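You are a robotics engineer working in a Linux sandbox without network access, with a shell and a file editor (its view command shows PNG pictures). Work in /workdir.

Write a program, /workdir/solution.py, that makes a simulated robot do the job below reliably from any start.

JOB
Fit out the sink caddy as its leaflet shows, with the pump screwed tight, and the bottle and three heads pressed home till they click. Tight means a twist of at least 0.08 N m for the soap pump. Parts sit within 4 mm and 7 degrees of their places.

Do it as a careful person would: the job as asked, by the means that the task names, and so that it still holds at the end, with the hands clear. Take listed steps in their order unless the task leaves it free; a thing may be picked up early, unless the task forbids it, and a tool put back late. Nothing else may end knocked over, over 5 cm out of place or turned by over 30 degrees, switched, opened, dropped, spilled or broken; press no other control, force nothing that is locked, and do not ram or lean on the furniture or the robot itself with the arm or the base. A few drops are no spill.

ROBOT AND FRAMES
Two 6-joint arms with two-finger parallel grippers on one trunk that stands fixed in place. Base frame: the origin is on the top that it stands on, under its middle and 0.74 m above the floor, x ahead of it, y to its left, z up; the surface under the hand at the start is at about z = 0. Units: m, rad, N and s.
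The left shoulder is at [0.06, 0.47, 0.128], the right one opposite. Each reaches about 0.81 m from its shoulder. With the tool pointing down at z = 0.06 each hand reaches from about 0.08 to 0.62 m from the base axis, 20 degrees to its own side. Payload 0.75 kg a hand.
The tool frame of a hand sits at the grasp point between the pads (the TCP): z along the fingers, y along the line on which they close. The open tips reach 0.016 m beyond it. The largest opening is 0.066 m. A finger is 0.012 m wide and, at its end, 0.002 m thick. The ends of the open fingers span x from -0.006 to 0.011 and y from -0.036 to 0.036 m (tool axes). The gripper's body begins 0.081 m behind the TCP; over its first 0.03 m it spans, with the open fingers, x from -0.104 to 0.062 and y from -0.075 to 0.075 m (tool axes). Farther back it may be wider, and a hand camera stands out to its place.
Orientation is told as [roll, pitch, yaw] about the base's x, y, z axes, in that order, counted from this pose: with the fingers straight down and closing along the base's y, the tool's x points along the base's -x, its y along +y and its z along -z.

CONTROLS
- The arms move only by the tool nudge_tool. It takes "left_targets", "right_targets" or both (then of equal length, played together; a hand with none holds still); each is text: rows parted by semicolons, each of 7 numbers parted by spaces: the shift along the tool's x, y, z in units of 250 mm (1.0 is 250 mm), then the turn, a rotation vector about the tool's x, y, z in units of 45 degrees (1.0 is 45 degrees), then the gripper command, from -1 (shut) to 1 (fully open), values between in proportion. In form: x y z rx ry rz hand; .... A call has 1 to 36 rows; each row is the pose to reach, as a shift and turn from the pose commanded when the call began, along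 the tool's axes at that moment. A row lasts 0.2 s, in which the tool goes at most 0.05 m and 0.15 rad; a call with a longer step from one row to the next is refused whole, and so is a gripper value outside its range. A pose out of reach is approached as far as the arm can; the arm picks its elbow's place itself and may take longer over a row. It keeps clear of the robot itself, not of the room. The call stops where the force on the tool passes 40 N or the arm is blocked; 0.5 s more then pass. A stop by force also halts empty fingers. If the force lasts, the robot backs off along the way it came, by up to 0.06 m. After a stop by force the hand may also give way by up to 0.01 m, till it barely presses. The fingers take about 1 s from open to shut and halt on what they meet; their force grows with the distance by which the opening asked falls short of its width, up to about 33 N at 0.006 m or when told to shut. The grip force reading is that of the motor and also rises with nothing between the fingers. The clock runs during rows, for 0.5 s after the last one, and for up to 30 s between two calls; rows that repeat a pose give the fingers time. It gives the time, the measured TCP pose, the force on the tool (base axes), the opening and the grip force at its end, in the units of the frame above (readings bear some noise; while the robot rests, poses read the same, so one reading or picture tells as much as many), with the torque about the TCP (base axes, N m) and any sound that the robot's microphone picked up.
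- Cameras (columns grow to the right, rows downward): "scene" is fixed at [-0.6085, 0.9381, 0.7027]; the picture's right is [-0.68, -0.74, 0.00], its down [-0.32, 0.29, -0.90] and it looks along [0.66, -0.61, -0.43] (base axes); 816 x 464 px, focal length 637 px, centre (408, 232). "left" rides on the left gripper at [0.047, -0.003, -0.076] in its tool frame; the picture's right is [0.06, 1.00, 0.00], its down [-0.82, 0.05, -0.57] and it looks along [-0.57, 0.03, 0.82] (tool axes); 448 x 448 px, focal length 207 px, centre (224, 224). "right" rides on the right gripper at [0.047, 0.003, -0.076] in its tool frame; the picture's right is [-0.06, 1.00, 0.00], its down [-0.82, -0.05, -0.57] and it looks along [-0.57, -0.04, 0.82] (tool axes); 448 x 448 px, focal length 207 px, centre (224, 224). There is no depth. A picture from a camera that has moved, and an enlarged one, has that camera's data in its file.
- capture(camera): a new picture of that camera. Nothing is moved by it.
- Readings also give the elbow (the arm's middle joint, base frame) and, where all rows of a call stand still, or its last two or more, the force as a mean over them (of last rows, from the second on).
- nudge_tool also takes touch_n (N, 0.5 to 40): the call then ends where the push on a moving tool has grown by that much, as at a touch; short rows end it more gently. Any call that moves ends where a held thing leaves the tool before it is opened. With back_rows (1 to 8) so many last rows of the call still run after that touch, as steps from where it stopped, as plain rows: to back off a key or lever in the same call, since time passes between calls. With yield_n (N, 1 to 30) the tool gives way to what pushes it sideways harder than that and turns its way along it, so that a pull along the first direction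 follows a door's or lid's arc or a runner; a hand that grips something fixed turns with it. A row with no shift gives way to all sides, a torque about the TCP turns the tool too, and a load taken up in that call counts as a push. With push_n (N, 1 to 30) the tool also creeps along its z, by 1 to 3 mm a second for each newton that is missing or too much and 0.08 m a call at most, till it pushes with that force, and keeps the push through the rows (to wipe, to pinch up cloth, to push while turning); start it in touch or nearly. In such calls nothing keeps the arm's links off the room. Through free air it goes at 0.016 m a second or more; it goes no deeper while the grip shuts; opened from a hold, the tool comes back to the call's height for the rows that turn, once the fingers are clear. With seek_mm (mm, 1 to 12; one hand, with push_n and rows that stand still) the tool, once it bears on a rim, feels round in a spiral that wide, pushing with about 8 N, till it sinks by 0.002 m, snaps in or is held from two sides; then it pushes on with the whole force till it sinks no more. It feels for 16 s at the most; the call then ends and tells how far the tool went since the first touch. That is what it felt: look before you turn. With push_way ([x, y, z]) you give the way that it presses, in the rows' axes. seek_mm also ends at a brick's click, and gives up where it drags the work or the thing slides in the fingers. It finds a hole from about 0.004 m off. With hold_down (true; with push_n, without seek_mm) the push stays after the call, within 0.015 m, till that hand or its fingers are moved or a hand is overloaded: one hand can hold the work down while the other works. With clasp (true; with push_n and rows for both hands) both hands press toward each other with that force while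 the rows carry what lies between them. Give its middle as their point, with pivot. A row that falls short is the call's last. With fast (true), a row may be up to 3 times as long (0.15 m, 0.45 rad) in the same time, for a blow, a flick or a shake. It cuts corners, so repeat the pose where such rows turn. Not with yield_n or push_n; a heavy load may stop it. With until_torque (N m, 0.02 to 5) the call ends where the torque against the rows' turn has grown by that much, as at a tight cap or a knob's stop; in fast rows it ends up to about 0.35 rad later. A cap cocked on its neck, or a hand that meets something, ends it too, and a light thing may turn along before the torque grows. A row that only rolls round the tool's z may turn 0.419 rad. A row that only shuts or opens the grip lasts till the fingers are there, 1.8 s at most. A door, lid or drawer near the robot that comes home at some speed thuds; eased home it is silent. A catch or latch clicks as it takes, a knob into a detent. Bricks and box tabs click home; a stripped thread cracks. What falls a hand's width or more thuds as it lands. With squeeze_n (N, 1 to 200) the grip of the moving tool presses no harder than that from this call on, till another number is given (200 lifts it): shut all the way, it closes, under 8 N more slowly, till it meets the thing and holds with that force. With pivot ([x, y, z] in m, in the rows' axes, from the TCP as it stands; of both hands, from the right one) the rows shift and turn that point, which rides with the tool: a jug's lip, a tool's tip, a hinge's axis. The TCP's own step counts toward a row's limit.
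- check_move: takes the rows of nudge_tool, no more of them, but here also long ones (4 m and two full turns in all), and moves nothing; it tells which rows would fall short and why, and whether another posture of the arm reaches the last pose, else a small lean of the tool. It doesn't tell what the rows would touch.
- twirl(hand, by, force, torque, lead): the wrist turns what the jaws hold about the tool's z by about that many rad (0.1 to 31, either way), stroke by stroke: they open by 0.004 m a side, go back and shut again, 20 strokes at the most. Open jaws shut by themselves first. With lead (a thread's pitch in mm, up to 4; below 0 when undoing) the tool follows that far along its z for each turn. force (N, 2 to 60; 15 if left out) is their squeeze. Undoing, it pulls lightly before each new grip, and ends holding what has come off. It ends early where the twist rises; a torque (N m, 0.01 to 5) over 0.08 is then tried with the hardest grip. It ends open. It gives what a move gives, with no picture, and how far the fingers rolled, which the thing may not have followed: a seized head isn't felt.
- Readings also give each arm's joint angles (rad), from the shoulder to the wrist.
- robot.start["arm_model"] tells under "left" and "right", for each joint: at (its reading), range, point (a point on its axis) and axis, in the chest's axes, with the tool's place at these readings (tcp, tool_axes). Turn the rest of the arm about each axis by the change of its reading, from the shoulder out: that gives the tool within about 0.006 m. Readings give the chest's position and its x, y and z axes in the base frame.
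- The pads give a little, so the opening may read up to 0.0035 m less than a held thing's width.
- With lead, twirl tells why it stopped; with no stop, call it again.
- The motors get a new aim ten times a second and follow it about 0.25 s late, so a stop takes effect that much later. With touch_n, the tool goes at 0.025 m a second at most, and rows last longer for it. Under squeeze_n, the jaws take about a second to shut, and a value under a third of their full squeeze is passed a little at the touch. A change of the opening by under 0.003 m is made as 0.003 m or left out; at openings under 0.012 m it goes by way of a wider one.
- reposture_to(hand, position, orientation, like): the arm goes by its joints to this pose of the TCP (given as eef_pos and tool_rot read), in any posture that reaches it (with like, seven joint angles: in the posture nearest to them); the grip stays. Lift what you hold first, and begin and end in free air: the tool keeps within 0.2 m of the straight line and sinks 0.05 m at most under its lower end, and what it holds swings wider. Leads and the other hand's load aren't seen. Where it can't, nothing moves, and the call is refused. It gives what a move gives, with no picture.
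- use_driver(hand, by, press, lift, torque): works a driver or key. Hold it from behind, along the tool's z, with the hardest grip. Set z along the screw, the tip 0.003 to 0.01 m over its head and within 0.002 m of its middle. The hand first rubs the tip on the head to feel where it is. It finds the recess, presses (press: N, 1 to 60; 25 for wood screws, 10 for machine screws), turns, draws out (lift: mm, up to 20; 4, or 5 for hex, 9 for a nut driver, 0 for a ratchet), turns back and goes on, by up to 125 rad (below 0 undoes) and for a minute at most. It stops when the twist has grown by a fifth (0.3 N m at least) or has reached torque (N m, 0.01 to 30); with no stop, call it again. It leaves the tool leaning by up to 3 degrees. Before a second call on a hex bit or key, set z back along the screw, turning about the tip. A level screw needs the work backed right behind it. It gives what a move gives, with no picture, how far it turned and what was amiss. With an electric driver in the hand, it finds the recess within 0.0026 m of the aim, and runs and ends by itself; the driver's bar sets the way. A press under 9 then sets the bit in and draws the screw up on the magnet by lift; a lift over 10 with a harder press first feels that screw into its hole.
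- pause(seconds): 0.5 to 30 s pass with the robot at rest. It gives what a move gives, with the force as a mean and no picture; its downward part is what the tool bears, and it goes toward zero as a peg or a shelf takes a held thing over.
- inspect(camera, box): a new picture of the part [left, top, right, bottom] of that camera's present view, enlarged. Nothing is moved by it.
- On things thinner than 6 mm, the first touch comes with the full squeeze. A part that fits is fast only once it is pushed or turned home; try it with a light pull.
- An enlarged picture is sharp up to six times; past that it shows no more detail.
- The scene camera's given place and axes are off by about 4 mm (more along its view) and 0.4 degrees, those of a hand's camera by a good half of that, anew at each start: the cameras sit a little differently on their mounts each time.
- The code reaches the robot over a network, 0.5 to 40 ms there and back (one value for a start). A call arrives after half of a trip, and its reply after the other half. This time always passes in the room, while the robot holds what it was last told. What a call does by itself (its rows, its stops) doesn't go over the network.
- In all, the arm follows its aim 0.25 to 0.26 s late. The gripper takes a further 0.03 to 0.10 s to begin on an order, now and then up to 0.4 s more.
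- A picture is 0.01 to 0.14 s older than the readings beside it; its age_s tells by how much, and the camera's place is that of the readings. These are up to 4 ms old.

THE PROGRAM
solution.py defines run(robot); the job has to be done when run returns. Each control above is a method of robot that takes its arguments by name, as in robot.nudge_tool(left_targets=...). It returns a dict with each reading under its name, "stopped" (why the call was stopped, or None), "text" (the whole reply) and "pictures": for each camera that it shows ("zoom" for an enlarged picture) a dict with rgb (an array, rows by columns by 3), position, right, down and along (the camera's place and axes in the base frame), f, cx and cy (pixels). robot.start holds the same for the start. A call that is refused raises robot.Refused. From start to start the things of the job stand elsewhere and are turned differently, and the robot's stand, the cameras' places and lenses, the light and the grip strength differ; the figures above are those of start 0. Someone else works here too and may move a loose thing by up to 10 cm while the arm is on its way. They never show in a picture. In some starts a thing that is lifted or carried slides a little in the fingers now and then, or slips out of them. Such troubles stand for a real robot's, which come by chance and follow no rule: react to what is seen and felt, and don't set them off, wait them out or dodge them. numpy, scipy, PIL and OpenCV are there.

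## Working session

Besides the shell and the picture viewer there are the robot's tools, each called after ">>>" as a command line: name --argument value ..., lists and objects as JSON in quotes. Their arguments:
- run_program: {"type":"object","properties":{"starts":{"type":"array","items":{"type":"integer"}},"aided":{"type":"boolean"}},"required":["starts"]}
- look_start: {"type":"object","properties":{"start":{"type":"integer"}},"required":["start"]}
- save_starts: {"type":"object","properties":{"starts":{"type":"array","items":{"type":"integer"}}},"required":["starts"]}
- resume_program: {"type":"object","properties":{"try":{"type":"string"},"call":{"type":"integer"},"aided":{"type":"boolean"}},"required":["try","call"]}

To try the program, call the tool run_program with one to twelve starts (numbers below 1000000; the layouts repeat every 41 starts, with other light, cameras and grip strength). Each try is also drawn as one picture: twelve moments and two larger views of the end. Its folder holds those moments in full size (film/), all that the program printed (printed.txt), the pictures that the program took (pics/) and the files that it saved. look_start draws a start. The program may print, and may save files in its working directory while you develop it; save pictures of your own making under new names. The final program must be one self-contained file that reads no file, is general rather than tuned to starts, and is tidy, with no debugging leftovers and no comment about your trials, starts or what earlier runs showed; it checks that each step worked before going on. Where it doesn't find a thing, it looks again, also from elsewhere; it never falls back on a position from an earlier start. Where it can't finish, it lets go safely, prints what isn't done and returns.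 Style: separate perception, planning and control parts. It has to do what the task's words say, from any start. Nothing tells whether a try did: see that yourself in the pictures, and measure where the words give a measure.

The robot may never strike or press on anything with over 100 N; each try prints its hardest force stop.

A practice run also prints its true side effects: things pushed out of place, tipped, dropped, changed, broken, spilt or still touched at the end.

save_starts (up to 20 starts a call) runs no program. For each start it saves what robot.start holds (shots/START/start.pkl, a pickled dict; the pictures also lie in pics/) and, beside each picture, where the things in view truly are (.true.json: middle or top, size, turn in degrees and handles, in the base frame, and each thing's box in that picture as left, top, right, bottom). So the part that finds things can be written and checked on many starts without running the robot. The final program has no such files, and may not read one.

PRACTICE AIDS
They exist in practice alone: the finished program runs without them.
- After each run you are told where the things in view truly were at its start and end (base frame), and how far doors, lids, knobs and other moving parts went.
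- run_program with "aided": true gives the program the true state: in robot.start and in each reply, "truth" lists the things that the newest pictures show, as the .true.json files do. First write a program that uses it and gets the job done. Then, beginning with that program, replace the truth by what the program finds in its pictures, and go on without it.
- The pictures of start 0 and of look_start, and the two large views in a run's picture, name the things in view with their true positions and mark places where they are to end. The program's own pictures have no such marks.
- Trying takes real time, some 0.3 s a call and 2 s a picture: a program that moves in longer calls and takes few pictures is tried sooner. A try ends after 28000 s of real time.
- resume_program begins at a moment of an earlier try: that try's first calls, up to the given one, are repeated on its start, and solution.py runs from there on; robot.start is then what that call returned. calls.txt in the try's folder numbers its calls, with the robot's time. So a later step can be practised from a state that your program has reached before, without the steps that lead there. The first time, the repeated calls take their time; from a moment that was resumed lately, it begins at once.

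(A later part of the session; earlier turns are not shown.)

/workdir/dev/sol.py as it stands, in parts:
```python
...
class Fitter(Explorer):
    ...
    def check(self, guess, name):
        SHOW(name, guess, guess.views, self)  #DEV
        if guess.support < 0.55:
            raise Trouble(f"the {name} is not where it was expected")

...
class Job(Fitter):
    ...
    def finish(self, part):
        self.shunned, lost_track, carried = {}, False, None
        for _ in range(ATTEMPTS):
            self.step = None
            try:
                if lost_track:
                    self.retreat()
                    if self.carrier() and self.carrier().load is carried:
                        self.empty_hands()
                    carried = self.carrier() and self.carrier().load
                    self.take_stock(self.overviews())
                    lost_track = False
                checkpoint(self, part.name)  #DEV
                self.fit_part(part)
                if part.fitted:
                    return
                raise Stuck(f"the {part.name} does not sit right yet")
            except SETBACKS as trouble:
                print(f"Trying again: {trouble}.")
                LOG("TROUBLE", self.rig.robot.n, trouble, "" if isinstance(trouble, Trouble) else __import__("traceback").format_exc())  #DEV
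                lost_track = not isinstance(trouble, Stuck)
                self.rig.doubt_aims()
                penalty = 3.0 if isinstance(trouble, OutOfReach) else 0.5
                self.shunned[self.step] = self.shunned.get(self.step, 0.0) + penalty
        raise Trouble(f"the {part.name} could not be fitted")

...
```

```bash
cd /workdir; cat dev/src/40_detection.py; cat dev/rescue.py
```

```text
# ======================================================================================
# Perception: finding things by their colours and silhouettes
# ======================================================================================

# Each paint is a line in the space of log(R/G), log(B/G) and log(G), counted from the table's colour.
PAINTS = {"table": ((0, 0, -0.5), (0, 0, 0.4)), "white": ((0.12, 0.1, -0.45), (0.12, 0.1, 0.7)),
          "black": ((0.08, 0.07, -2.5), (0.08, 0.07, -0.85)), "tan": ((0.27, -0.13, -1), (0.24, -0.08, 0.1)),
          "yellow": ((0.2, -0.35, 0.1), (0.38, -1.3, -0.3)), "orange": ((0.48, -0.4, -0.3), (0.7, -1.3, -0.4)),
          "red": ((0.5, 0.08, -0.4), (1.4, 0.08, -1.1)), "pink": ((0.48, 0.28, -0.4), (1.5, 0.92, -1.3)),
          "blue": ((0, 0.38, -0.55), (-0.25, 0.7, -1.1)), "sky": ((0.02, 0.2, 0.1), (-0.3, 0.4, -0.8))}
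TABLE, EXPLAINED = 0, len(PAINTS)


def paint_map(view):
    """For each 2 x 2 pixels of the picture the number of the nearest paint."""
    small = cv2.resize(view.rgb.astype(np.float32), None, fx=0.5, fy=0.5, interpolation=cv2.INTER_AREA)
    red, green, blue = np.moveaxis(np.log(cv2.GaussianBlur(small, (0, 0), 0.5) + 8), -1, 0)
    colour = np.dstack([red - green, blue - green, green])
    table = (2 * green - red - blue > 0.15) & (np.abs(red - blue) < 0.3) & (green > 4)
    colour -= np.median(colour[table], 0) if table.mean() > 0.04 else np.float32([-0.16, -0.08, 4.95])
    scale = np.float32([1, 1, 0.15])
    gaps = []
    for first, last in np.float32(list(PAINTS.values())) * scale:
        offset, run = colour * scale - first, last - first
        gaps.append(length(offset - np.clip(offset @ run / (run @ run), 0, 1)[..., None] * run))
    return np.argmin(gaps, 0).astype(np.uint8)


@lru_cache(None)
def painted_skin(shape, paints):
    """Points on a shape, their normals, and what each paint seen there says for it (-1 to 1)."""
    points, normals = shape.skin(shape.radius / (7 if len(shape.pieces) < 3 else 13))
    merits = np.full((len(shape.pieces), len(PAINTS) + 1), -0.5)
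    merits[:, TABLE], merits[:, EXPLAINED] = -1, 0
    for merit, names in zip(merits, itertools.cycle(paints)):
        for rank, name in enumerate(names.split()):
            merit[list(PAINTS).index(name)] = 0.5 if rank else 1
    return points - 1.5 * MM * normals, normals, merits[shape.solids.distance(points).argmin(1)]


class Scan:
    """The paints in some views. What is explained (the robot, things found) is struck out."""

    def __init__(self, views):
        self.paints = {view: paint_map(view) for view in views}
        self.ground = {}
        for view, paints in self.paints.items():
            rows, columns = np.indices(np.array(paints.shape) // 2).reshape(2, -1)
            rays = view.rays(4 * np.c_[columns, rows] + 1.5)
            self.ground[view] = view.eye + rays * view.eye[2] / np.maximum(-rays[:, 2:], 0.02)
            self.strike_out(view, view.station.robot.hide(self.ground[view], view.eye))

    def strike_out(self, view, covered):
        covered = cv2.dilate(covered.reshape(len(self.paints[view]) // 2, -1).astype(np.uint8), np.ones((2, 2)))
        self.paints[view][np.kron(covered, np.ones((2, 2), np.uint8)) > 0] = EXPLAINED

    def explain(self, shape, T, grow=3 * MM):
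        solids = shape.solids.placed(T, grow)
        for view in self.facing(apply(T, shape.centre), shape.radius + grow):
            self.strike_out(view, solids.hide(self.ground[view], view.eye))

    def confine(self, edges):
        """Strikes out all that lies beyond the table."""
        for view, ground in self.ground.items():
            self.strike_out(view, ~on_the_table(ground, edges))

    def facing(self, point, radius):
        return [view for view in self.paints if view.holds(view.project(point)[0], -radius / view.pixel_size(point))
                and (point - view.eye) @ view.station.pose[:3, 2] > -radius]

    def showing(self, thing):
        return self.facing(apply(thing.pose, thing.shape.centre), thing.shape.radius / 2)

    def at(self, view, pixels, image=None, outside=EXPLAINED):
        image = self.paints[view] if image is None else image
        cells = (np.clip(pixels, 0, view.size - 1) / 2).astype(int)
        return np.where(view.holds(pixels, 0), image[cells[..., 1], cells[..., 0]], outside)

    def table_span(self, points):
        """The first point of each of these rows of points that shows the table."""
        paints = np.concatenate([self.at(view, view.project(points)[0]) for view in self.paints], 1)
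        table = np.sum(paints == TABLE, 1) > 0.33 * np.sum(paints != EXPLAINED, 1) + 3
        return points[np.convolve(table, np.ones(5), "same") > 2.5, 0]

    def table_edges(self):
        least = SMALLEST_TABLE
        x = self.table_span(grid(np.arange(-0.2, 0.8, 0.005), np.arange(-0.5, 0.5, 0.02), 0))[:, 0]
        y = self.table_span(grid(np.arange(0.17, 0.45, 0.01), np.arange(-0.85, 0.85, 0.005), 0).swapaxes(0, 1))[:, 1]
        return Edges(x.min(initial=least.near), x.max(initial=least.far),
                     y.min(initial=least.right), y.max(initial=least.left))

    def score(self, thing, poses):
        """How much of the pictures speaks for the thing at each of the poses, and how much speaks at all."""
        points, normals, merits = painted_skin(thing.shape, thing.paints)
        placed = apply(poses, points)
        normals = normals @ np.swapaxes(poses[:, :3, :3], 1, 2)
        total, weight = np.zeros((2, len(poses)))
        for view in self.facing(placed[0].mean(0), thing.shape.radius):
            paints = self.at(view, view.project(placed)[0])
            sight = view.eye - placed
            share = np.maximum(np.sum(sight * normals, -1), 0) / np.maximum(length(sight), 0.05) ** 3
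            total += np.sum(share * merits[np.arange(len(points)), paints], 1)
            weight += np.sum(share * np.where(paints == EXPLAINED, 0.1 * view.holds(view.project(placed)[0]), 1), 1)
        return total, weight + 1e-9

    def likeness(self, thing, T):
        return np.divide(*self.score(thing, T[None]))[0]

    def evidence(self, thing, T):
        """How much of the thing shows its own paints at this pose, summed over the places seen from."""
        points, _, merits = painted_skin(thing.shape, thing.paints)
        placed, shares = apply(T, points), {}
        for view in self.facing(placed.mean(0), 0):
            share = merits[np.arange(len(points)), self.at(view, view.project(placed)[0])].mean()
            shares[view.station] = max(share, shares.get(view.station, 0))
        return sum(shares.values())

    def seeds(self, thing, piece, height, edges):
        """Places on the table where most views show the main paint of a piece at this height."""
        points = grid(np.arange(edges.near, edges.far, 5 * MM), np.arange(edges.right, edges.left, 5 * MM), height)
        paint = list(PAINTS).index(thing.paints[piece % len(thing.paints)].split()[0])
        paints = np.array([self.at(view, view.project(points)[0]) for view in self.paints])
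        votes = np.float32(np.sum(paints == paint, 0) / (np.sum(paints != EXPLAINED, 0) + 1.0))
        size = thing.shape.solids.radii[piece] / (5 * MM)
        votes = cv2.GaussianBlur(votes, (0, 0), 0.3 * size)
        peaks = np.argwhere((votes == cv2.dilate(votes, np.ones((9, 9)))) & (votes > max(0.05, 0.45 * votes.max())))
        return [points[i, j] for i, j in sorted(peaks, key=lambda peak: -votes[tuple(peak)])[:3]]

    def climb(self, thing, heart, poses):
        """Moves each of the poses to where it scores best; returns the best few with their scores."""
        step = thing.shape.radius / 4
        for keep in (99, 16, 10, 6, 6, 6, 6):
            moves = [shift(*step * way) for way in np.array([(0, 0), (1, 0), (-1, 0), (0, 1), (0, -1)])]
            tries = np.array(moves)[:, None] @ poses
            if keep <= 10:
                turn = np.array([0, 0, 0, 0, 0, 1.2 * step / thing.shape.radius])
                turned = [[nudged(T @ shift(*heart), way * turn) @ shift(*-heart) for T in poses] for way in (1, -1)]
                tries = np.concatenate([tries, turned])
            scores = self.score(thing, tries.reshape(-1, 4, 4))[0].reshape(len(tries), -1)
            order = np.argsort(-scores.max(0))[:keep]
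            poses, scores = tries[scores.argmax(0)[order], order], scores.max(0)[order]
            step *= 0.7
        return poses, scores

    def search(self, thing, edges, blockers):
        """The thing's pose on the table, or None."""
        shape, found = thing.shape, []
        piece = int(np.argmax([np.ptp(cloud, axis=0).prod() for cloud in shape.clouds]))
        heart = shape.solids.centres[piece]
        for rest in thing.kind.rests + thing.kind.spills * thing.sought:
            centred = shift(*-apply(rest, heart)[:2]) @ rest
            turned = spin(2, np.arange(0, 360 / thing.kind.repeats(rest), 15) * DEG) @ centred
            for seed in self.seeds(thing, piece, apply(rest, heart)[2], edges):
                poses, scores = self.climb(thing, heart, shift(*seed[:2]) @ turned)
                found.append((scores[0], poses[0]))
        found.sort(key=lambda entry: -entry[0])
        starts = [T for score, T in found[:3] if score > 0.4 * found[0][0]]
        starts += [end_for_end(T, pivot) for T in starts if thing.kind.repeats(T) == 1
                   for pivot in (shape.centre, heart)]
        rated = [self.rate(thing, T, blockers, found[0][0]) for T in starts]
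        merit, T = max(rated, key=lambda entry: entry[0], default=(0, None))
        return T if merit else None

    def rate(self, thing, T, blockers, top):
        """Fits a thing near T. Returns how well it fits there (0 if it won't do) and its pose. top is
        the best score of any pose."""
        shape, views = thing.shape, self.facing(apply(T, thing.shape.centre), 0)
        guess = refit(shape, T, views, blockers, 0.15 * shape.radius)
        (score,), (weight,) = self.score(thing, guess.pose[None])
        likeness, centre = score / weight, apply(guess.pose, shape.centre)[None]
        LOG("      candidate", thing.name, centre * 1e3, round(np.degrees(np.arctan2(guess.pose[1, 0], guess.pose[0, 0]))), round(likeness, 2), round(guess.support, 2), round(self.evidence(thing, guess.pose), 2)) if likeness > 0.25 and guess.support > 0.4 else 0  #DEV
        if likeness < 0.25 or guess.support < 0.4 or self.evidence(thing, guess.pose) < 0.35 \
                or any(solids.distance(centre).min() < 0.5 * MM for solids in blockers):
            return 0, T
        telltale = refit(thing.kind.telltale, guess.pose, views, blockers, 1 * MM).support if thing.kind.telltale else 0
        return likeness + guess.support + score / top + telltale, guess.pose


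def grid(x, y, z):
    return np.stack(np.broadcast_arrays(x[:, None], y, float(z)), -1)


def on_the_table(points, edges):
    x, y = points[..., 0], points[..., 1]
    return np.min([x - edges.near, edges.far - x, y - edges.right, edges.left - y], 0) > 8 * MM


def end_for_end(T, pivot):
    """The pose turned half round about the vertical through this point of the thing."""
    middle = apply(T, pivot)
    return shift(*middle) @ spin(2, np.pi) @ shift(*-middle) @ T


def refit(shape, T, views, blockers, reach, loose=None):
    """Fits a shape that rests on the table within reach of T."""
    guess = Guess(shape, T, on_table(reach, reach / shape.radius))
    fit([guess], views, narrowing(reach), blockers, loose)
    return guess


def narrowing(reach):
    return np.geomspace(max(reach, 2.5 * MM), 1.5 * MM, 3 + (reach > 5 * MM))
from chain import *
import re
# rescue.py NAME N : random falls of a part in recorded states
name=sys.argv[1]; N=int(sys.argv[2]); rng=np.random.default_rng(1); runs=sorted(glob.glob('/workdir/runs/06[01]_start*')); res=[]; t0=time.time()
for k in range(N):
    run=runs[k%len(runs)]; m=re.search(r'CHECKPOINT %s (\d+)'%name,open(run+'/log.txt').read())
    if not m: continue
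    J=job(run.split('/')[-1],int(m[1])); p=J.world.things[name]; K=p.kind; rests=[r for r in K.rests+K.spills if abs(r[2,2])<.5 or r[2,2]<0 or 'divider' in name] or K.rests
    ri=k%len(rests); rest=rests[ri]; a,b=p.pose[:3,3],J.world.seat_of(p)[:3,3]; p.rider_of=None; ter=J.terrain_with(J.world.layout(p))
    while 1:
        c=a+(b-a)*rng.random()+rng.normal(0,.04,3); T=shift(*c[:2])@spin(2,rng.random()*7)@shift(*-apply(rest,K.shape.centre)[:2])@rest
        if ter.height(apply(T,skin_of(K.shape,6*MM)),2*MM).max()<MM: break
    p.pose=T; gap=next((m for m in range(4,60,4) if ter.height(apply(T,skin_of(K.shape,6*MM)),m*MM).max()>MM),60); R=J.route(p); blocked=R.blocked()
    n=chain(J,p,len(sys.argv)<4); res.append(n)
    if not n: print(run[-11:],'rest',ri,(c*1e3).round()[:2],'gap',gap,'blocked' if blocked else 'no way')
print(name,res,'%.0f s'%(time.time()-t0))
```

```bash
cd /workdir; for r in runs/0{60,61,63,64,65,66,67,68,69,70,71,72,73,74,75,76,77,78,79}_start*; do f=$r/printed.txt; [ -f $f ] && grep -q "slipped out" $f && echo "$r: $(grep -E 'slipped out|Giving|Not done|All parts' $f | sed 's/Trying again: the //; s/ has slipped out of the fingers./ SLIP/' | tr '\n' ';' | cut -c1-200)"; done; ls runs | sed 's/_start.*//' | uniq -c | tail -22 | tr '\n' ' '
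```

```text
runs/060_start8: red pad SLIP;All parts are fitted.;
      1 058       1 059      10 060      10 061       6 062      10 063       1 064       1 065       1 066       6 067       4 068      10 069      10 070      10 071       2 072       1 073       1 074       1 075       8 076      10 077       2 078       4 079 
```

```bash
cd /workdir; for r in runs/0{60,61,63,69,70,71,76,77,78}_start*; do f=$r/printed.txt; [ -f $f ] && n=$(grep -cE "Trying" $f); [ "$n" != 0 ] && echo "${r#runs/}: $(grep -E 'Trying|Giving|Not done|All parts' $f | sed 's/Trying again: the //; s/ is not where it was expected/ NWE/; s/ does not sit right yet/ NSR/; s/All parts are fitted/OK/' | tr '\n' ' ' | cut -c1-230)"; done
```

```text
060_start10: second divider NSR. OK. 
060_start11: Trying again: stopped in row 10 (right hand): the held thing left the tool; the commanded pose is now the measured one. dish head NWE. OK. 
060_start12: Trying again: no way was found to bring the red pad to its place. Trying again: no way was found to bring the red pad to its place. Trying again: no way was found to bring the red pad to its place. Trying again: no way was found t
060_start14: pump NWE. OK. 
060_start16: cup head NWE. caddy NWE. red pad NWE. OK. 
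060_start17: pump head NWE. Trying again: there is no free way for the arm. OK. 
060_start8: red pad NWE. red pad has slipped out of the fingers. OK. 
060_start9: pump NWE. OK. 
061_start12: pump head NWE. OK. 
061_start18: second divider NSR. second divider NSR. second divider NSR. second divider NSR. second divider NSR. yellow pad NSR. OK. 
061_start19: dish head NWE. dish head NWE. OK. 
061_start20: blue pad NSR. OK. 
061_start21: pump NWE. OK. 
061_start24: dish head NWE. OK. 
061_start25: Trying again: there is no free way for the arm. OK. 
061_start26: cup head NWE. OK. 
061_start27: Trying again: stopped in row 11 (left hand): the held thing left the tool; the commanded pose is now the measured one. Trying again: no way was found to bring the first divider to its place. Trying again: no way was found to bring
063_start22: Trying again: stopped in row 7 (right hand): the held thing left the tool; the commanded pose is now the measured one. OK. 
063_start27: fingers met something on their way in. Trying again: stopped in row 5 (left hand): the arm was blocked (hand on the other arm); the commanded pose is now the measured one. Trying again: stopped in row 5 (left hand): the arm was bl
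063_start35: pump NWE. OK. 
063_start36: Trying again: there is no free way for the arm. Trying again: there is no free way for the arm. first divider was not found. first divider was not found. first divider was not found. first divider was not found. Giving up: the fir
063_start37: pump NSR. pump NSR. pump NSR. pump NSR. pump NSR. pump NSR. Giving up: the pump could not be fitted. Not done: pump, pump head, dish handle, cup handle, dish head, cup head, blue pad, yellow pad, red pad. 
063_start38: yellow pad NSR. OK. 
063_start39: pump NWE. blue pad NSR. OK. 
063_start41: second divider does not go in. second divider does not go in. second divider does not go in. arm fell short of a pose. pump head NWE. OK. 
070_start42: blue pad NSR. OK. 
070_start43: arm fell short of a pose. OK. 
070_start44: pump NWE. pump head NWE. OK. 
070_start46: fingers met something on their way in. OK. 
070_start47: cup head NWE. OK. 
070_start48: pump NWE. OK. 
071_start213: pump head does not go in. OK. 
071_start214: cup head NWE. OK. 
071_start217: second divider NSR. red pad NWE. OK. 
071_start218: blue pad NSR. OK. 
071_start219: pump NWE. red pad NSR. OK. 
071_start222: dish handle NSR. dish handle NSR. dish handle NSR. dish handle NSR. dish handle NSR. dish handle NSR. dish handle NSR. dish handle NSR. dish handle NSR. dish handle NSR. Giving up: the dish handle could not be fitted. Not done: di
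076_start223: arm fell short of a pose. Trying again: stopped in row 20 (right hand): the held thing left the tool; the commanded pose is now the measured one. OK. 
076_start224: Trying again: stopped in row 13 (right hand): the held thing left the tool; the commanded pose is now the measured one. OK. 
076_start225: Trying again: stopped in row 12 (left hand): the held thing left the tool; the commanded pose is now the measured one. OK. 
076_start226: bottle NWE. OK. 
076_start227: blue pad NSR. OK. 
076_start228: bottle NWE. bottle does not go in. bottle does not go in. bottle NWE. OK. 
076_start230: second divider NSR. Trying again: stopped in row 9 (left hand): the held thing left the tool; the commanded pose is now the measured one. OK. 
077_start231: cup head NWE. OK. 
077_start232: first divider does not go in. Trying again: a pose is out of the arm's reach. first divider does not go in. first divider does not go in. first divider does not go in. first divider does not go in. Trying again: stopped in row 14 
077_start234: Trying again: stopped in row 7 (right hand): the held thing left the tool; the commanded pose is now the measured one. blue pad NSR. OK. 
077_start235: blue pad NSR. OK. 
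077_start237: Trying again: stopped in row 18 (left hand): the held thing left the tool; the commanded pose is now the measured one. blue pad NSR. OK. 
077_start238: bottle NWE. OK. 
078_start232: first divider NSR. block NWE. fingers met something on their way in. Trying again: a pose is out of the arm's reach. yellow pad NWE. fingers met something on their way in. yellow pad NWE. yellow pad NWE. Giving up: the yellow pad 
078_start235: Trying again: stopped in row 11 (left hand): the held thing left the tool; the commanded pose is now the measured one. Trying again: no way was found to bring the bottle to its place. Trying again: no way was found to bring the bo
```

```bash
cd /workdir; for r in 076_start227 070_start42; do echo == $r; n=$(grep -n "TROUBLE.*blue pad" runs/$r/log.txt | head -1 | cut -d: -f1); sed -n "$((n-32)),$((n+22))p" runs/$r/log.txt | cut -c1-170; done
```

```text
== 076_start227
  [125] blue pad sup 0.96 seen 150 moved [ 0.1 -0.4  0. ] mm [-0.  -0.  -0.1] deg
   call 712 check_move None {'every row is in reach': ''}
  [126] blue pad sup 0.94 seen 158 moved [ 0.   0.4 -0. ] mm [ 0.  -0.   0.6] deg
   eased in [-0.29  0.49 -0.03] [ 0.  -0.1 -1.2]
   grasp gap 0.0386
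  [127] blue pad in the hand sup 0.95 seen 112 moved [ 0.1 -1.  -0.2] mm [ 0.2  0.  -0.1] deg
CHECKPOINT picked 727 t 1062.5 cpu 71
   route blue pad seat 0.13
   seat left lean 15 up 0.0 cost 0.13 [336.76 -43.04  87.66]
  [128] blue pad in the hand sup 1.00 seen 114 moved [ 0.  -0.1  0. ] mm [-0.4  0.1  0.4] deg
  [129] caddy sup 0.93 seen 1214 moved [0.2 0.7 0. ] mm [ 0.   0.  -0.1] deg
  [130] caddy sup 0.93 seen 2069 moved [-0.  -0.2 -0.3] mm [ 0.2  0.2 -0.1] deg
  [131] blue pad sup 0.97 seen 691 moved [-0.1 -0.1 -0.2] mm [0.1 0.5 0. ] deg
   at 4.0 [-0.12  0.48 58.06] [-1.8  4.6 -2. ]
   at 0.0 [ 0.72  0.12 56.66] [ 1.8 -3.6 -0.4]
   at -3.0 [ 0.54  0.14 49.79] [ 4.  -5.8  1.3]
   at 4.0 [ 0.12 -0.48 35.6 ] [ 3.6 -4.7  0.7]
   at 0.0 [-1.09  0.01 31.94] [ 0.9 -0.2  0.9]
   at -3.0 [-0.03  0.96 25.14] [-1.5  1.8  0.2]
   bear 2.0 [-2.94  0.67 14.1 ] [-1.   1.5  0.1] 0.0386
   bear 2.0 [-0.33 -0.39 11.86] [-0.4  2.1 -0.4] 0.0386
   bear 2.0 [-0.5  -0.52 10.5 ] [ 1.3 -1.4  2.3] 0.0386
   bear 2.0 [-0.33 -0.36  7.65] [ 0.7 -1.1  0.3] 0.0386
   bear 2.0 [-1.75 -0.13  3.72] [ 0.2 -1.7  0.6] 0.0386
   bear 2.0 [-1.95 -2.53  0.04] [ 0.5 -4.4  3.7] 0.0386
   bear 2.0 [-1.56 -1.93 -0.45] [ 0.9 -3.1  6. ] 0.0386
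  [132] snap down
  [133] caddy sup 0.91 seen 1293 moved [ 0.1 -0.1  0. ] mm [0.  0.  0.1] deg
  [134] caddy sup 0.92 seen 2162 moved [-0.1  0.   0.1] mm [ 0.1  0.3 -0. ] deg
  [135] blue pad sup 0.91 seen 563 moved [ 0.3 -1.5 -0. ] mm [-2.8 -0.5  0.3] deg
   misfit [-0.12  3.75  3.57]
CHECKPOINT released 768 t 1117.7 cpu 73
TROUBLE 768 the blue pad does not sit right yet 
CHECKPOINT blue pad 768 t 1117.7 cpu 73
  [136] caddy sup 0.94 seen 1428 moved [ 0.6 -0.1  0. ] mm [-0.   0.   0.1] deg
  [137] caddy sup 0.94 seen 2148 moved [ 0.1 -0.1  0.4] mm [-0.1  0.1  0. ] deg
  [138] blue pad sup 0.90 seen 708 moved [-0.  -0.3  0.4] mm [-0.   0.5 -0. ] deg
   misfit [-0.21  2.74  1.09]
CHECKPOINT released 778 t 1135.3 cpu 74
CHECKPOINT yellow pad 778 t 1135.3 cpu 74
   route yellow pad table 1.99
   pick left lean 48 up 0.0 cost 0.43 [276.08 228.65  19.09]
  [139] yellow pad sup 0.99 seen 236 moved [-2.2 -0.1  0. ] mm [ 0.   0.  -0.1] deg
   call 783 check_move None {'every row is in reach': ''}
  [140] yellow pad sup 0.97 seen 160 moved [-0.1  0.1  0. ] mm [-0.   0.  -0.3] deg
   eased in [-1.84  0.94 -0.99] [ 0.6 -0.7 -2.5]
   grasp gap 0.039
  [141] yellow pad in the hand sup 0.96 seen 114 moved [-0.3 -0.1  0.7] mm [ 0.   0.7 -0.1] deg
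CHECKPOINT picked 798 t 1164.2 cpu 76
   route yellow pad table 1.55
   table left lean 42 up 0.0 cost 0.22 [103.35 -99.21  75.43]
  [142] yellow pad in the hand sup 0.96 seen 114 moved [0.4 0.5 0. ] mm [-0.7  0.1 -0.2] deg
   set down [ 0.1 -0.6  0.9]
  [143] yellow pad sup 0.97 seen 216 moved [-0. -0. -0.] mm [-0.   0.   0.1] deg
   route yellow pad seat 0.14
== 070_start42
  [128] blue pad in the hand sup 0.93 seen 120 moved [-0.5 -0.1  0.2] mm [-0.1  0.1 -0.1] deg
CHECKPOINT picked 752 t 1114.2 cpu 85
   route blue pad seat 0.13
   seat left lean 15 up 0.0 cost 0.13 [330.11 -44.32  87.66]
  [129] blue pad in the hand sup 1.00 seen 120 moved [-0.  -0.   0.1] mm [-0.4  0.3 -0. ] deg
  [130] caddy sup 0.95 seen 1090 moved [-0.1 -1.   0. ] mm [0.  0.  0.1] deg
  [131] caddy sup 0.94 seen 1955 moved [-0.1  0.   0.4] mm [ 0.1  0.2 -0. ] deg
  [132] blue pad sup 0.97 seen 687 moved [-0.1 -0.3  0.5] mm [0.2 0.4 0. ] deg
   at 4.0 [-0.33 -0.22 60.03] [ 2.5 -5.2  1.1]
   at 0.0 [-1.77 -0.48 57.  ] [ 3.4 -5.7  1.7]
   at -3.0 [ 0.    1.51 52.79] [-1.   2.3 -0.5]
   bear 2.0 [-2.61 -1.01 52.47] [ 0.9 -2.3  0.8] 0.0367
   bear 3.5 [ 0.21  0.62 50.42] [-0.4  0.8  0.2] 0.0367
   bear 2.5 [-0.78 -1.19 48.84] [ 0.7 -0.3  0.5] 0.0367
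   bear 2.0 [-0.29  0.75 41.62] [ 0.3 -0.5  0.7] 0.0367
   bear 2.0 [ 0.05  1.83 34.45] [-2.   3.3 -1.4] 0.0367
   bear 2.0 [ 0.59 -1.92 27.68] [ 1.3 -1.8  0.4] 0.0367
   bear 2.0 [ 0.45  1.77 19.42] [-0.2  0.8  0.1] 0.0367
   bear 2.0 [-0.47 -0.58 16.52] [ 0.5 -1.7 -0.2] 0.0367
   bear 2.0 [-0.81 -0.21 13.81] [0.9 0.  0.1] 0.0367
   bear 2.0 [ 0.05 -0.71 12.14] [ 1.  -1.3  1.1] 0.0367
   bear 2.0 [-0.84  0.17  9.61] [-0.7  0.1 -0.5] 0.0367
   bear 2.0 [ 0.31 -0.36  7.13] [ 0.7 -1.7  1. ] 0.0367
   bear 2.0 [0.52 0.41 4.72] [-1.6  0.4  0.2] 0.0367
   bear 2.0 [-0.5   0.64  1.32] [-0.8  2.6 -0.5] 0.0367
   bear 2.0 [ 1.73 -1.71  0.74] [ 0.8 -2.   3.8] 0.0367
  [133] snap down
  [134] caddy sup 0.91 seen 1224 moved [-0.1 -0.   0. ] mm [0. 0. 0.] deg
  [135] caddy sup 0.91 seen 2111 moved [-0.1  0.2  0.6] mm [ 0.   0.3 -0. ] deg
  [136] blue pad sup 0.83 seen 570 moved [ 0.7 -1.7  0.2] mm [-2.8 -1.1 -0.6] deg
   misfit [0.02 3.25 2.72]
CHECKPOINT released 794 t 1182.9 cpu 87
TROUBLE 794 the blue pad does not sit right yet
CHECKPOINT blue pad 794 t 1182.9 cpu 87
   reseat right lean 4 up 0.0 cost 0.06 [329.52 -50.51  87.97]
  [137] blue pad sup 0.98 seen 126 moved [-0.8  0.4 -0.7] mm [0.7 1.4 0.4] deg
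   call 800 check_move None {'every row is in reach': ''}
  [138] blue pad sup 1.00 seen 166 moved [ 0.5  1.  -0.4] mm [ 0.4 -0.6 -0.3] deg
   eased in [ 0.34 -0.02 -0.17] [ 0.5 -0.8  1.2]
   grasp gap 0.036
   lifted 6.6 [ 0.   0.2 -2.2]
   bear 2.0 [ 0.47 -1.84  2.97] [ 0.3  1.2 -0.1] 0.036
   bear 2.0 [-0.31 -1.01 -0.52] [-0.5 -0.7  0. ] 0.036
   bear 2.0 [-0.07  0.51 -1.61] [-0.2 -1.8  3.1] 0.036
   bear 2.0 [ 0.23  1.86 -1.77] [-0.5  0.9  5.1] 0.036
  [139] snap down
  [140] caddy sup 0.87 seen 1507 moved [0.8 0.2 0. ] mm [ 0.  -0.   0.1] deg
  [141] caddy sup 0.86 seen 2228 moved [ 0.1 -3.4  0.2] mm [ 0.  -0.1 -0. ] deg
  [142] blue pad sup 0.81 seen 610 moved [-0.7 -3.1  3.8] mm [-1.7  0.3  0.2] deg
   misfit [-0.12  2.51  0.66]
CHECKPOINT released 834 t 1238.1 cpu 89
CHECKPOINT yellow pad 834 t 1238.1 cpu 89
   route yellow pad table 2.16
   pick right lean 20 up 0.0 cost 0.4 [446.66 -74.24  21.79]
  [143] yellow pad sup 1.00 seen 282 moved [0.3 0.4 0. ] mm [0.  0.  0.2] deg
```

```bash
cd /workdir; grep -h "   review" runs/07[0-9]_start*/log.txt runs/069*/log.txt | sed 's/\[.*//; s/None//' | awk '{s=$NF; $NF=""; $1=""; n[$0]++; if(!($0 in m)||s<m[$0]) m[$0]=s; if(s<=0.6) low[$0]++} END{for(k in n) print k, n[k], "min", m[k], "low", low[k]+0}'; grep -h "   review" runs/076_start*/log.txt | awk '{print}' | head -30
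```

```text
 first divider  20 min 0.73 low 0
 pump  20 min 0.83 low 0
 red pad  20 min 0.75 low 0
 blue pad  20 min 0.74 low 0
 pump head  20 min 0.79 low 0
 dish head  20 min 0.71 low 0
 dish handle  20 min 0.73 low 0
 cup handle  20 min 0.84 low 0
 bottle  20 min 0.87 low 0
 second divider  20 min 0.75 low 0
 yellow pad  20 min 0.8 low 0
 cup head  20 min 0.0 low 1
   review first divider 0.84 [-0.39 -0.85 -1.27]
   review second divider 0.75 [ 1.4  -0.62 -1.66]
   review bottle 0.95 [-0.46  0.43 -0.74]
   review pump 0.88 [-1.67 -3.78 -0.74]
   review pump head 0.88 [-1.68  1.83 -0.65]
   review dish handle 0.75 [-0.11  0.47 -1.69]
   review cup handle 0.93 [-0.29  0.37  0.29]
   review dish head 0.79 [ 0.06 -0.63  0.4 ]
   review cup head 0.84 [-0.   -0.26  0.27]
   review blue pad 0.79 [ 1.64  1.26 -1.15]
   review yellow pad 0.83 [ 1.69  2.06 -0.85]
   review red pad 0.81 [ 4.05 -1.65 -1.58]
   review first divider 0.93 [-0.15 -0.04  0.02]
   review second divider 0.81 [ 0.25 -1.48 -1.04]
   review bottle 0.92 [ 0.33 -0.37  0.49]
   review pump 0.93 [-0.05  1.1   0.68]
   review pump head 0.95 [ 0.18 -0.04  0.64]
   review dish handle 0.87 [-0.5  -0.21 -1.28]
   review cup handle 0.96 [0.68 0.03 0.17]
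   review dish head 0.82 [-0.55  0.7  -0.11]
   review cup head 0.83 [ 0.96 -0.42 -0.08]
   review blue pad 0.85 [-2.27  4.25 -0.65]
   review yellow pad 0.9 [-1.32  0.04 -0.35]
   review red pad 0.8 [ 2.14  1.03 -0.43]
   review first divider 0.87 [-1.88 -0.33  0.03]
   review second divider 0.91 [-0.64  0.18 -0.08]
   review bottle 0.92 [-0.03 -0.12  0.07]
   review pump 0.83 [-2.01 -2.96 -2.69]
   review pump head 0.84 [ 1.6  -0.87 -3.78]
   review dish handle 0.84 [-0.35  1.67 -1.49]
```

```bash
cd /workdir; cat dev/src/10_shapes.py; sed -n 1,24p dev/src/00_head.py; grep -n "^def \|^class " dev/src/00_head.py; cat dev/sub.py
```

```text
# ======================================================================================
# The things of the job and the robot's own shape. A part's z is up when it is fitted.
# ======================================================================================

RIM, FLOOR, OPEN = 42 * MM, 10, 66 * MM
Edges = namedtuple("Edges", "near far right left")
SMALLEST_TABLE = Edges(-0.055, 0.63, -0.56, 0.56)
BOTTLE_X, SLOT_X, PAD_X, HOLE_X = -113, (-39.5, -4.5), (-57, -22, 13), (62, 118)


def pad_well():
    """The rim of the pads' well with the notches for the dividers."""
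    line = ring(42, 50, 30, 3, count=16) + [-22, 0, 0]
    notches = np.array([[x + dx, y, 42] for x in SLOT_X[::-1]
                        for dx, y in ((2.3, 30), (2.3, 35), (-2.3, 35), (-2.3, 30))])
    return np.vstack([line[:4], notches, line[4:12], notches[::-1] * [1, -1, 1], line[12:]])


def handle(top):
    return Shape([loft((0, 9.8), (2.2, 12.85), (40.4, 12.85), (56, 8.4)), loft((56, 8.4), (top - 24, 8.4)),
                  loft((top - 24, 8.4), (top - 12, 10.95)), loft((top - 12, 5.4), (top - 3, 5.4), (top, 3.5))])


CADDY = Shape([loft((0, 150, 44, 12), (42, 150, 44, 12))],
              [ring(42, 27.5, 27.5, 3, count=16) + [BOTTLE_X, 0, 0], pad_well()]
              + [ring(42, 13.5) + [x, 0, 0] for x in HOLE_X])
BLOCK = Shape([loft((0, 75, 44, 6), (24, 75, 44, 6)), loft((24, 20), (68, 20), at=shift(50))],
              [ring(68, 4.5) + [50, 0, 0]])
TOWER = Shape(BLOCK.pieces[1:], BLOCK.marks)
LEAFLET = Shape([corners(*[(x, y, z) for x in (-210, 210) for y, z in ((-96, 2), (-93, 0), (49, 265), (52, 263))]),
                 box((-210, 210), (-93, 96), (0, 2))])
DIVIDER = Shape([rounded(0, 56, 1.9, 34.4, 1.5, 1.5)])
BOTTLE = Shape([rounded(0, 81.8, 26.8, 26.8, 5, 5), loft((81.8, 11.9), (96, 11.9))], [ring(96, 9)])
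NECK = Shape(BOTTLE.pieces[1:], BOTTLE.marks)
PUMP = Shape([loft((0, 1), (3, 3), (62, 3)), loft((62, 17), (82, 17)), loft((82, 8), (92, 8)),
              loft((92, 4.6), (101, 4.6), (104, 2.5))])
PUMP_HEAD = Shape([loft((0, 12.9), (20.7, 12.9)), rounded(12, 19.5, 15, 4.9, 1.2, 1.2, at=shift(24.8))])
DISH_HANDLE, CUP_HANDLE = handle(107), handle(127)
DISH_HEAD = Shape([loft((0, 15.1), (20.6, 15.1)), loft((20.6, 20.7), (25.6, 20.7)),
                   loft((25.6, 18.2), (42.1, 20.4), (42.7, 20.24), (43.14, 19.8), (43.3, 19.2))], bristles=26 * MM)
CUP_HEAD = Shape([loft((0, 15), (17, 15)), loft((17, 17), (20.5, 20), (54, 20), (60, 14))])
PAD = Shape([rounded(-12.4, 12.4, 42.3, 27.6, 6.5, 6, at=shift(z=42.5) @ spin(1, np.pi / 2))])

FINGER = Shape([corners((-6, 0, 16.5), (6, 0, 16.5), (-6, 2, 16.5), (6, 2, 16.5), *[
    (x, y, z) for x, z in ((-25, -54), (27, -48), (-19, -70), (19, -70)) for y in (8, 26)])])
PALM = Shape([box((-19, 19), (-75, 75), (-95, -70)), box((-35, 25), (-20, 20), (-135, -95)),
              box((-30, 25), (-36, 36), (-200, -135)), box((38, 63), (-12, 12), (-91, -67)),
              box((-112, -35), (-23, 23), (-138, -95))])
"""Fits out the sink caddy in the order of its leaflet.

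Perception fits known shapes to the edges in the pictures and calibrates both arms on the caddy.
Planning chooses hands, grasps, regrasps and free paths. Control carries them out and checks them.
Poses are 4 x 4 matrices in the base frame (m, rad); shapes are given in mm.
"""
import itertools
from collections import namedtuple
from contextlib import suppress
from dataclasses import dataclass
from functools import cached_property, lru_cache

import cv2
import numpy as np
from scipy.optimize import least_squares
from scipy.spatial import ConvexHull
from scipy.spatial.transform import Rotation

MM = 0.001
DEG = np.pi / 180
UP = np.array([0.0, 0.0, 1.0])
SIDES = ("left", "right")


25:class Trouble(Exception):
29:class Stuck(Trouble):
33:class OutOfReach(Stuck):
45:def pose(rotation=None, position=(0, 0, 0)):
53:def shift(x=0.0, y=0.0, z=0.0):
57:def spin(axis, angle):
69:def inverse(T):
73:def apply(T, points):
81:def rotation_of(vector):
85:def vector_of(rotation):
94:def nudged(T, twist):
99:def twist_between(A, B):
103:def raised(T, height):
107:def length(v):
111:def unit(v):
115:def angle_between(a, b):
122:def ring(z, half_x, half_y=None, radius=None, count=48):
133:def loft(*rings, at=np.eye(4)):
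138:def rounded(low, high, half_x, half_y, corner, edge, at=np.eye(4)):
148:def corners(*points):
153:def box(x, y, z):
157:class Solids:
210:class Shape:
def path(f):
    if not f.endswith('.py'): f += '.py'
    return '/workdir/dev/' + (f if f.startswith('dev') else 'src/' + f)
def sub(f,a,b,n=1):
    p=path(f); s=open(p).read(); assert s.count(a)>=1,(f,a); s=s.replace(a,b) if n==0 else s.replace(a,b,n); open(p,'w').write(s)
def between(f,a,b,new):
    p=path(f); s=open(p).read(); i=s.index(a); j=s.index(b,i) if b else len(s); open(p,'w').write(s[:i]+new+s[j:])
```

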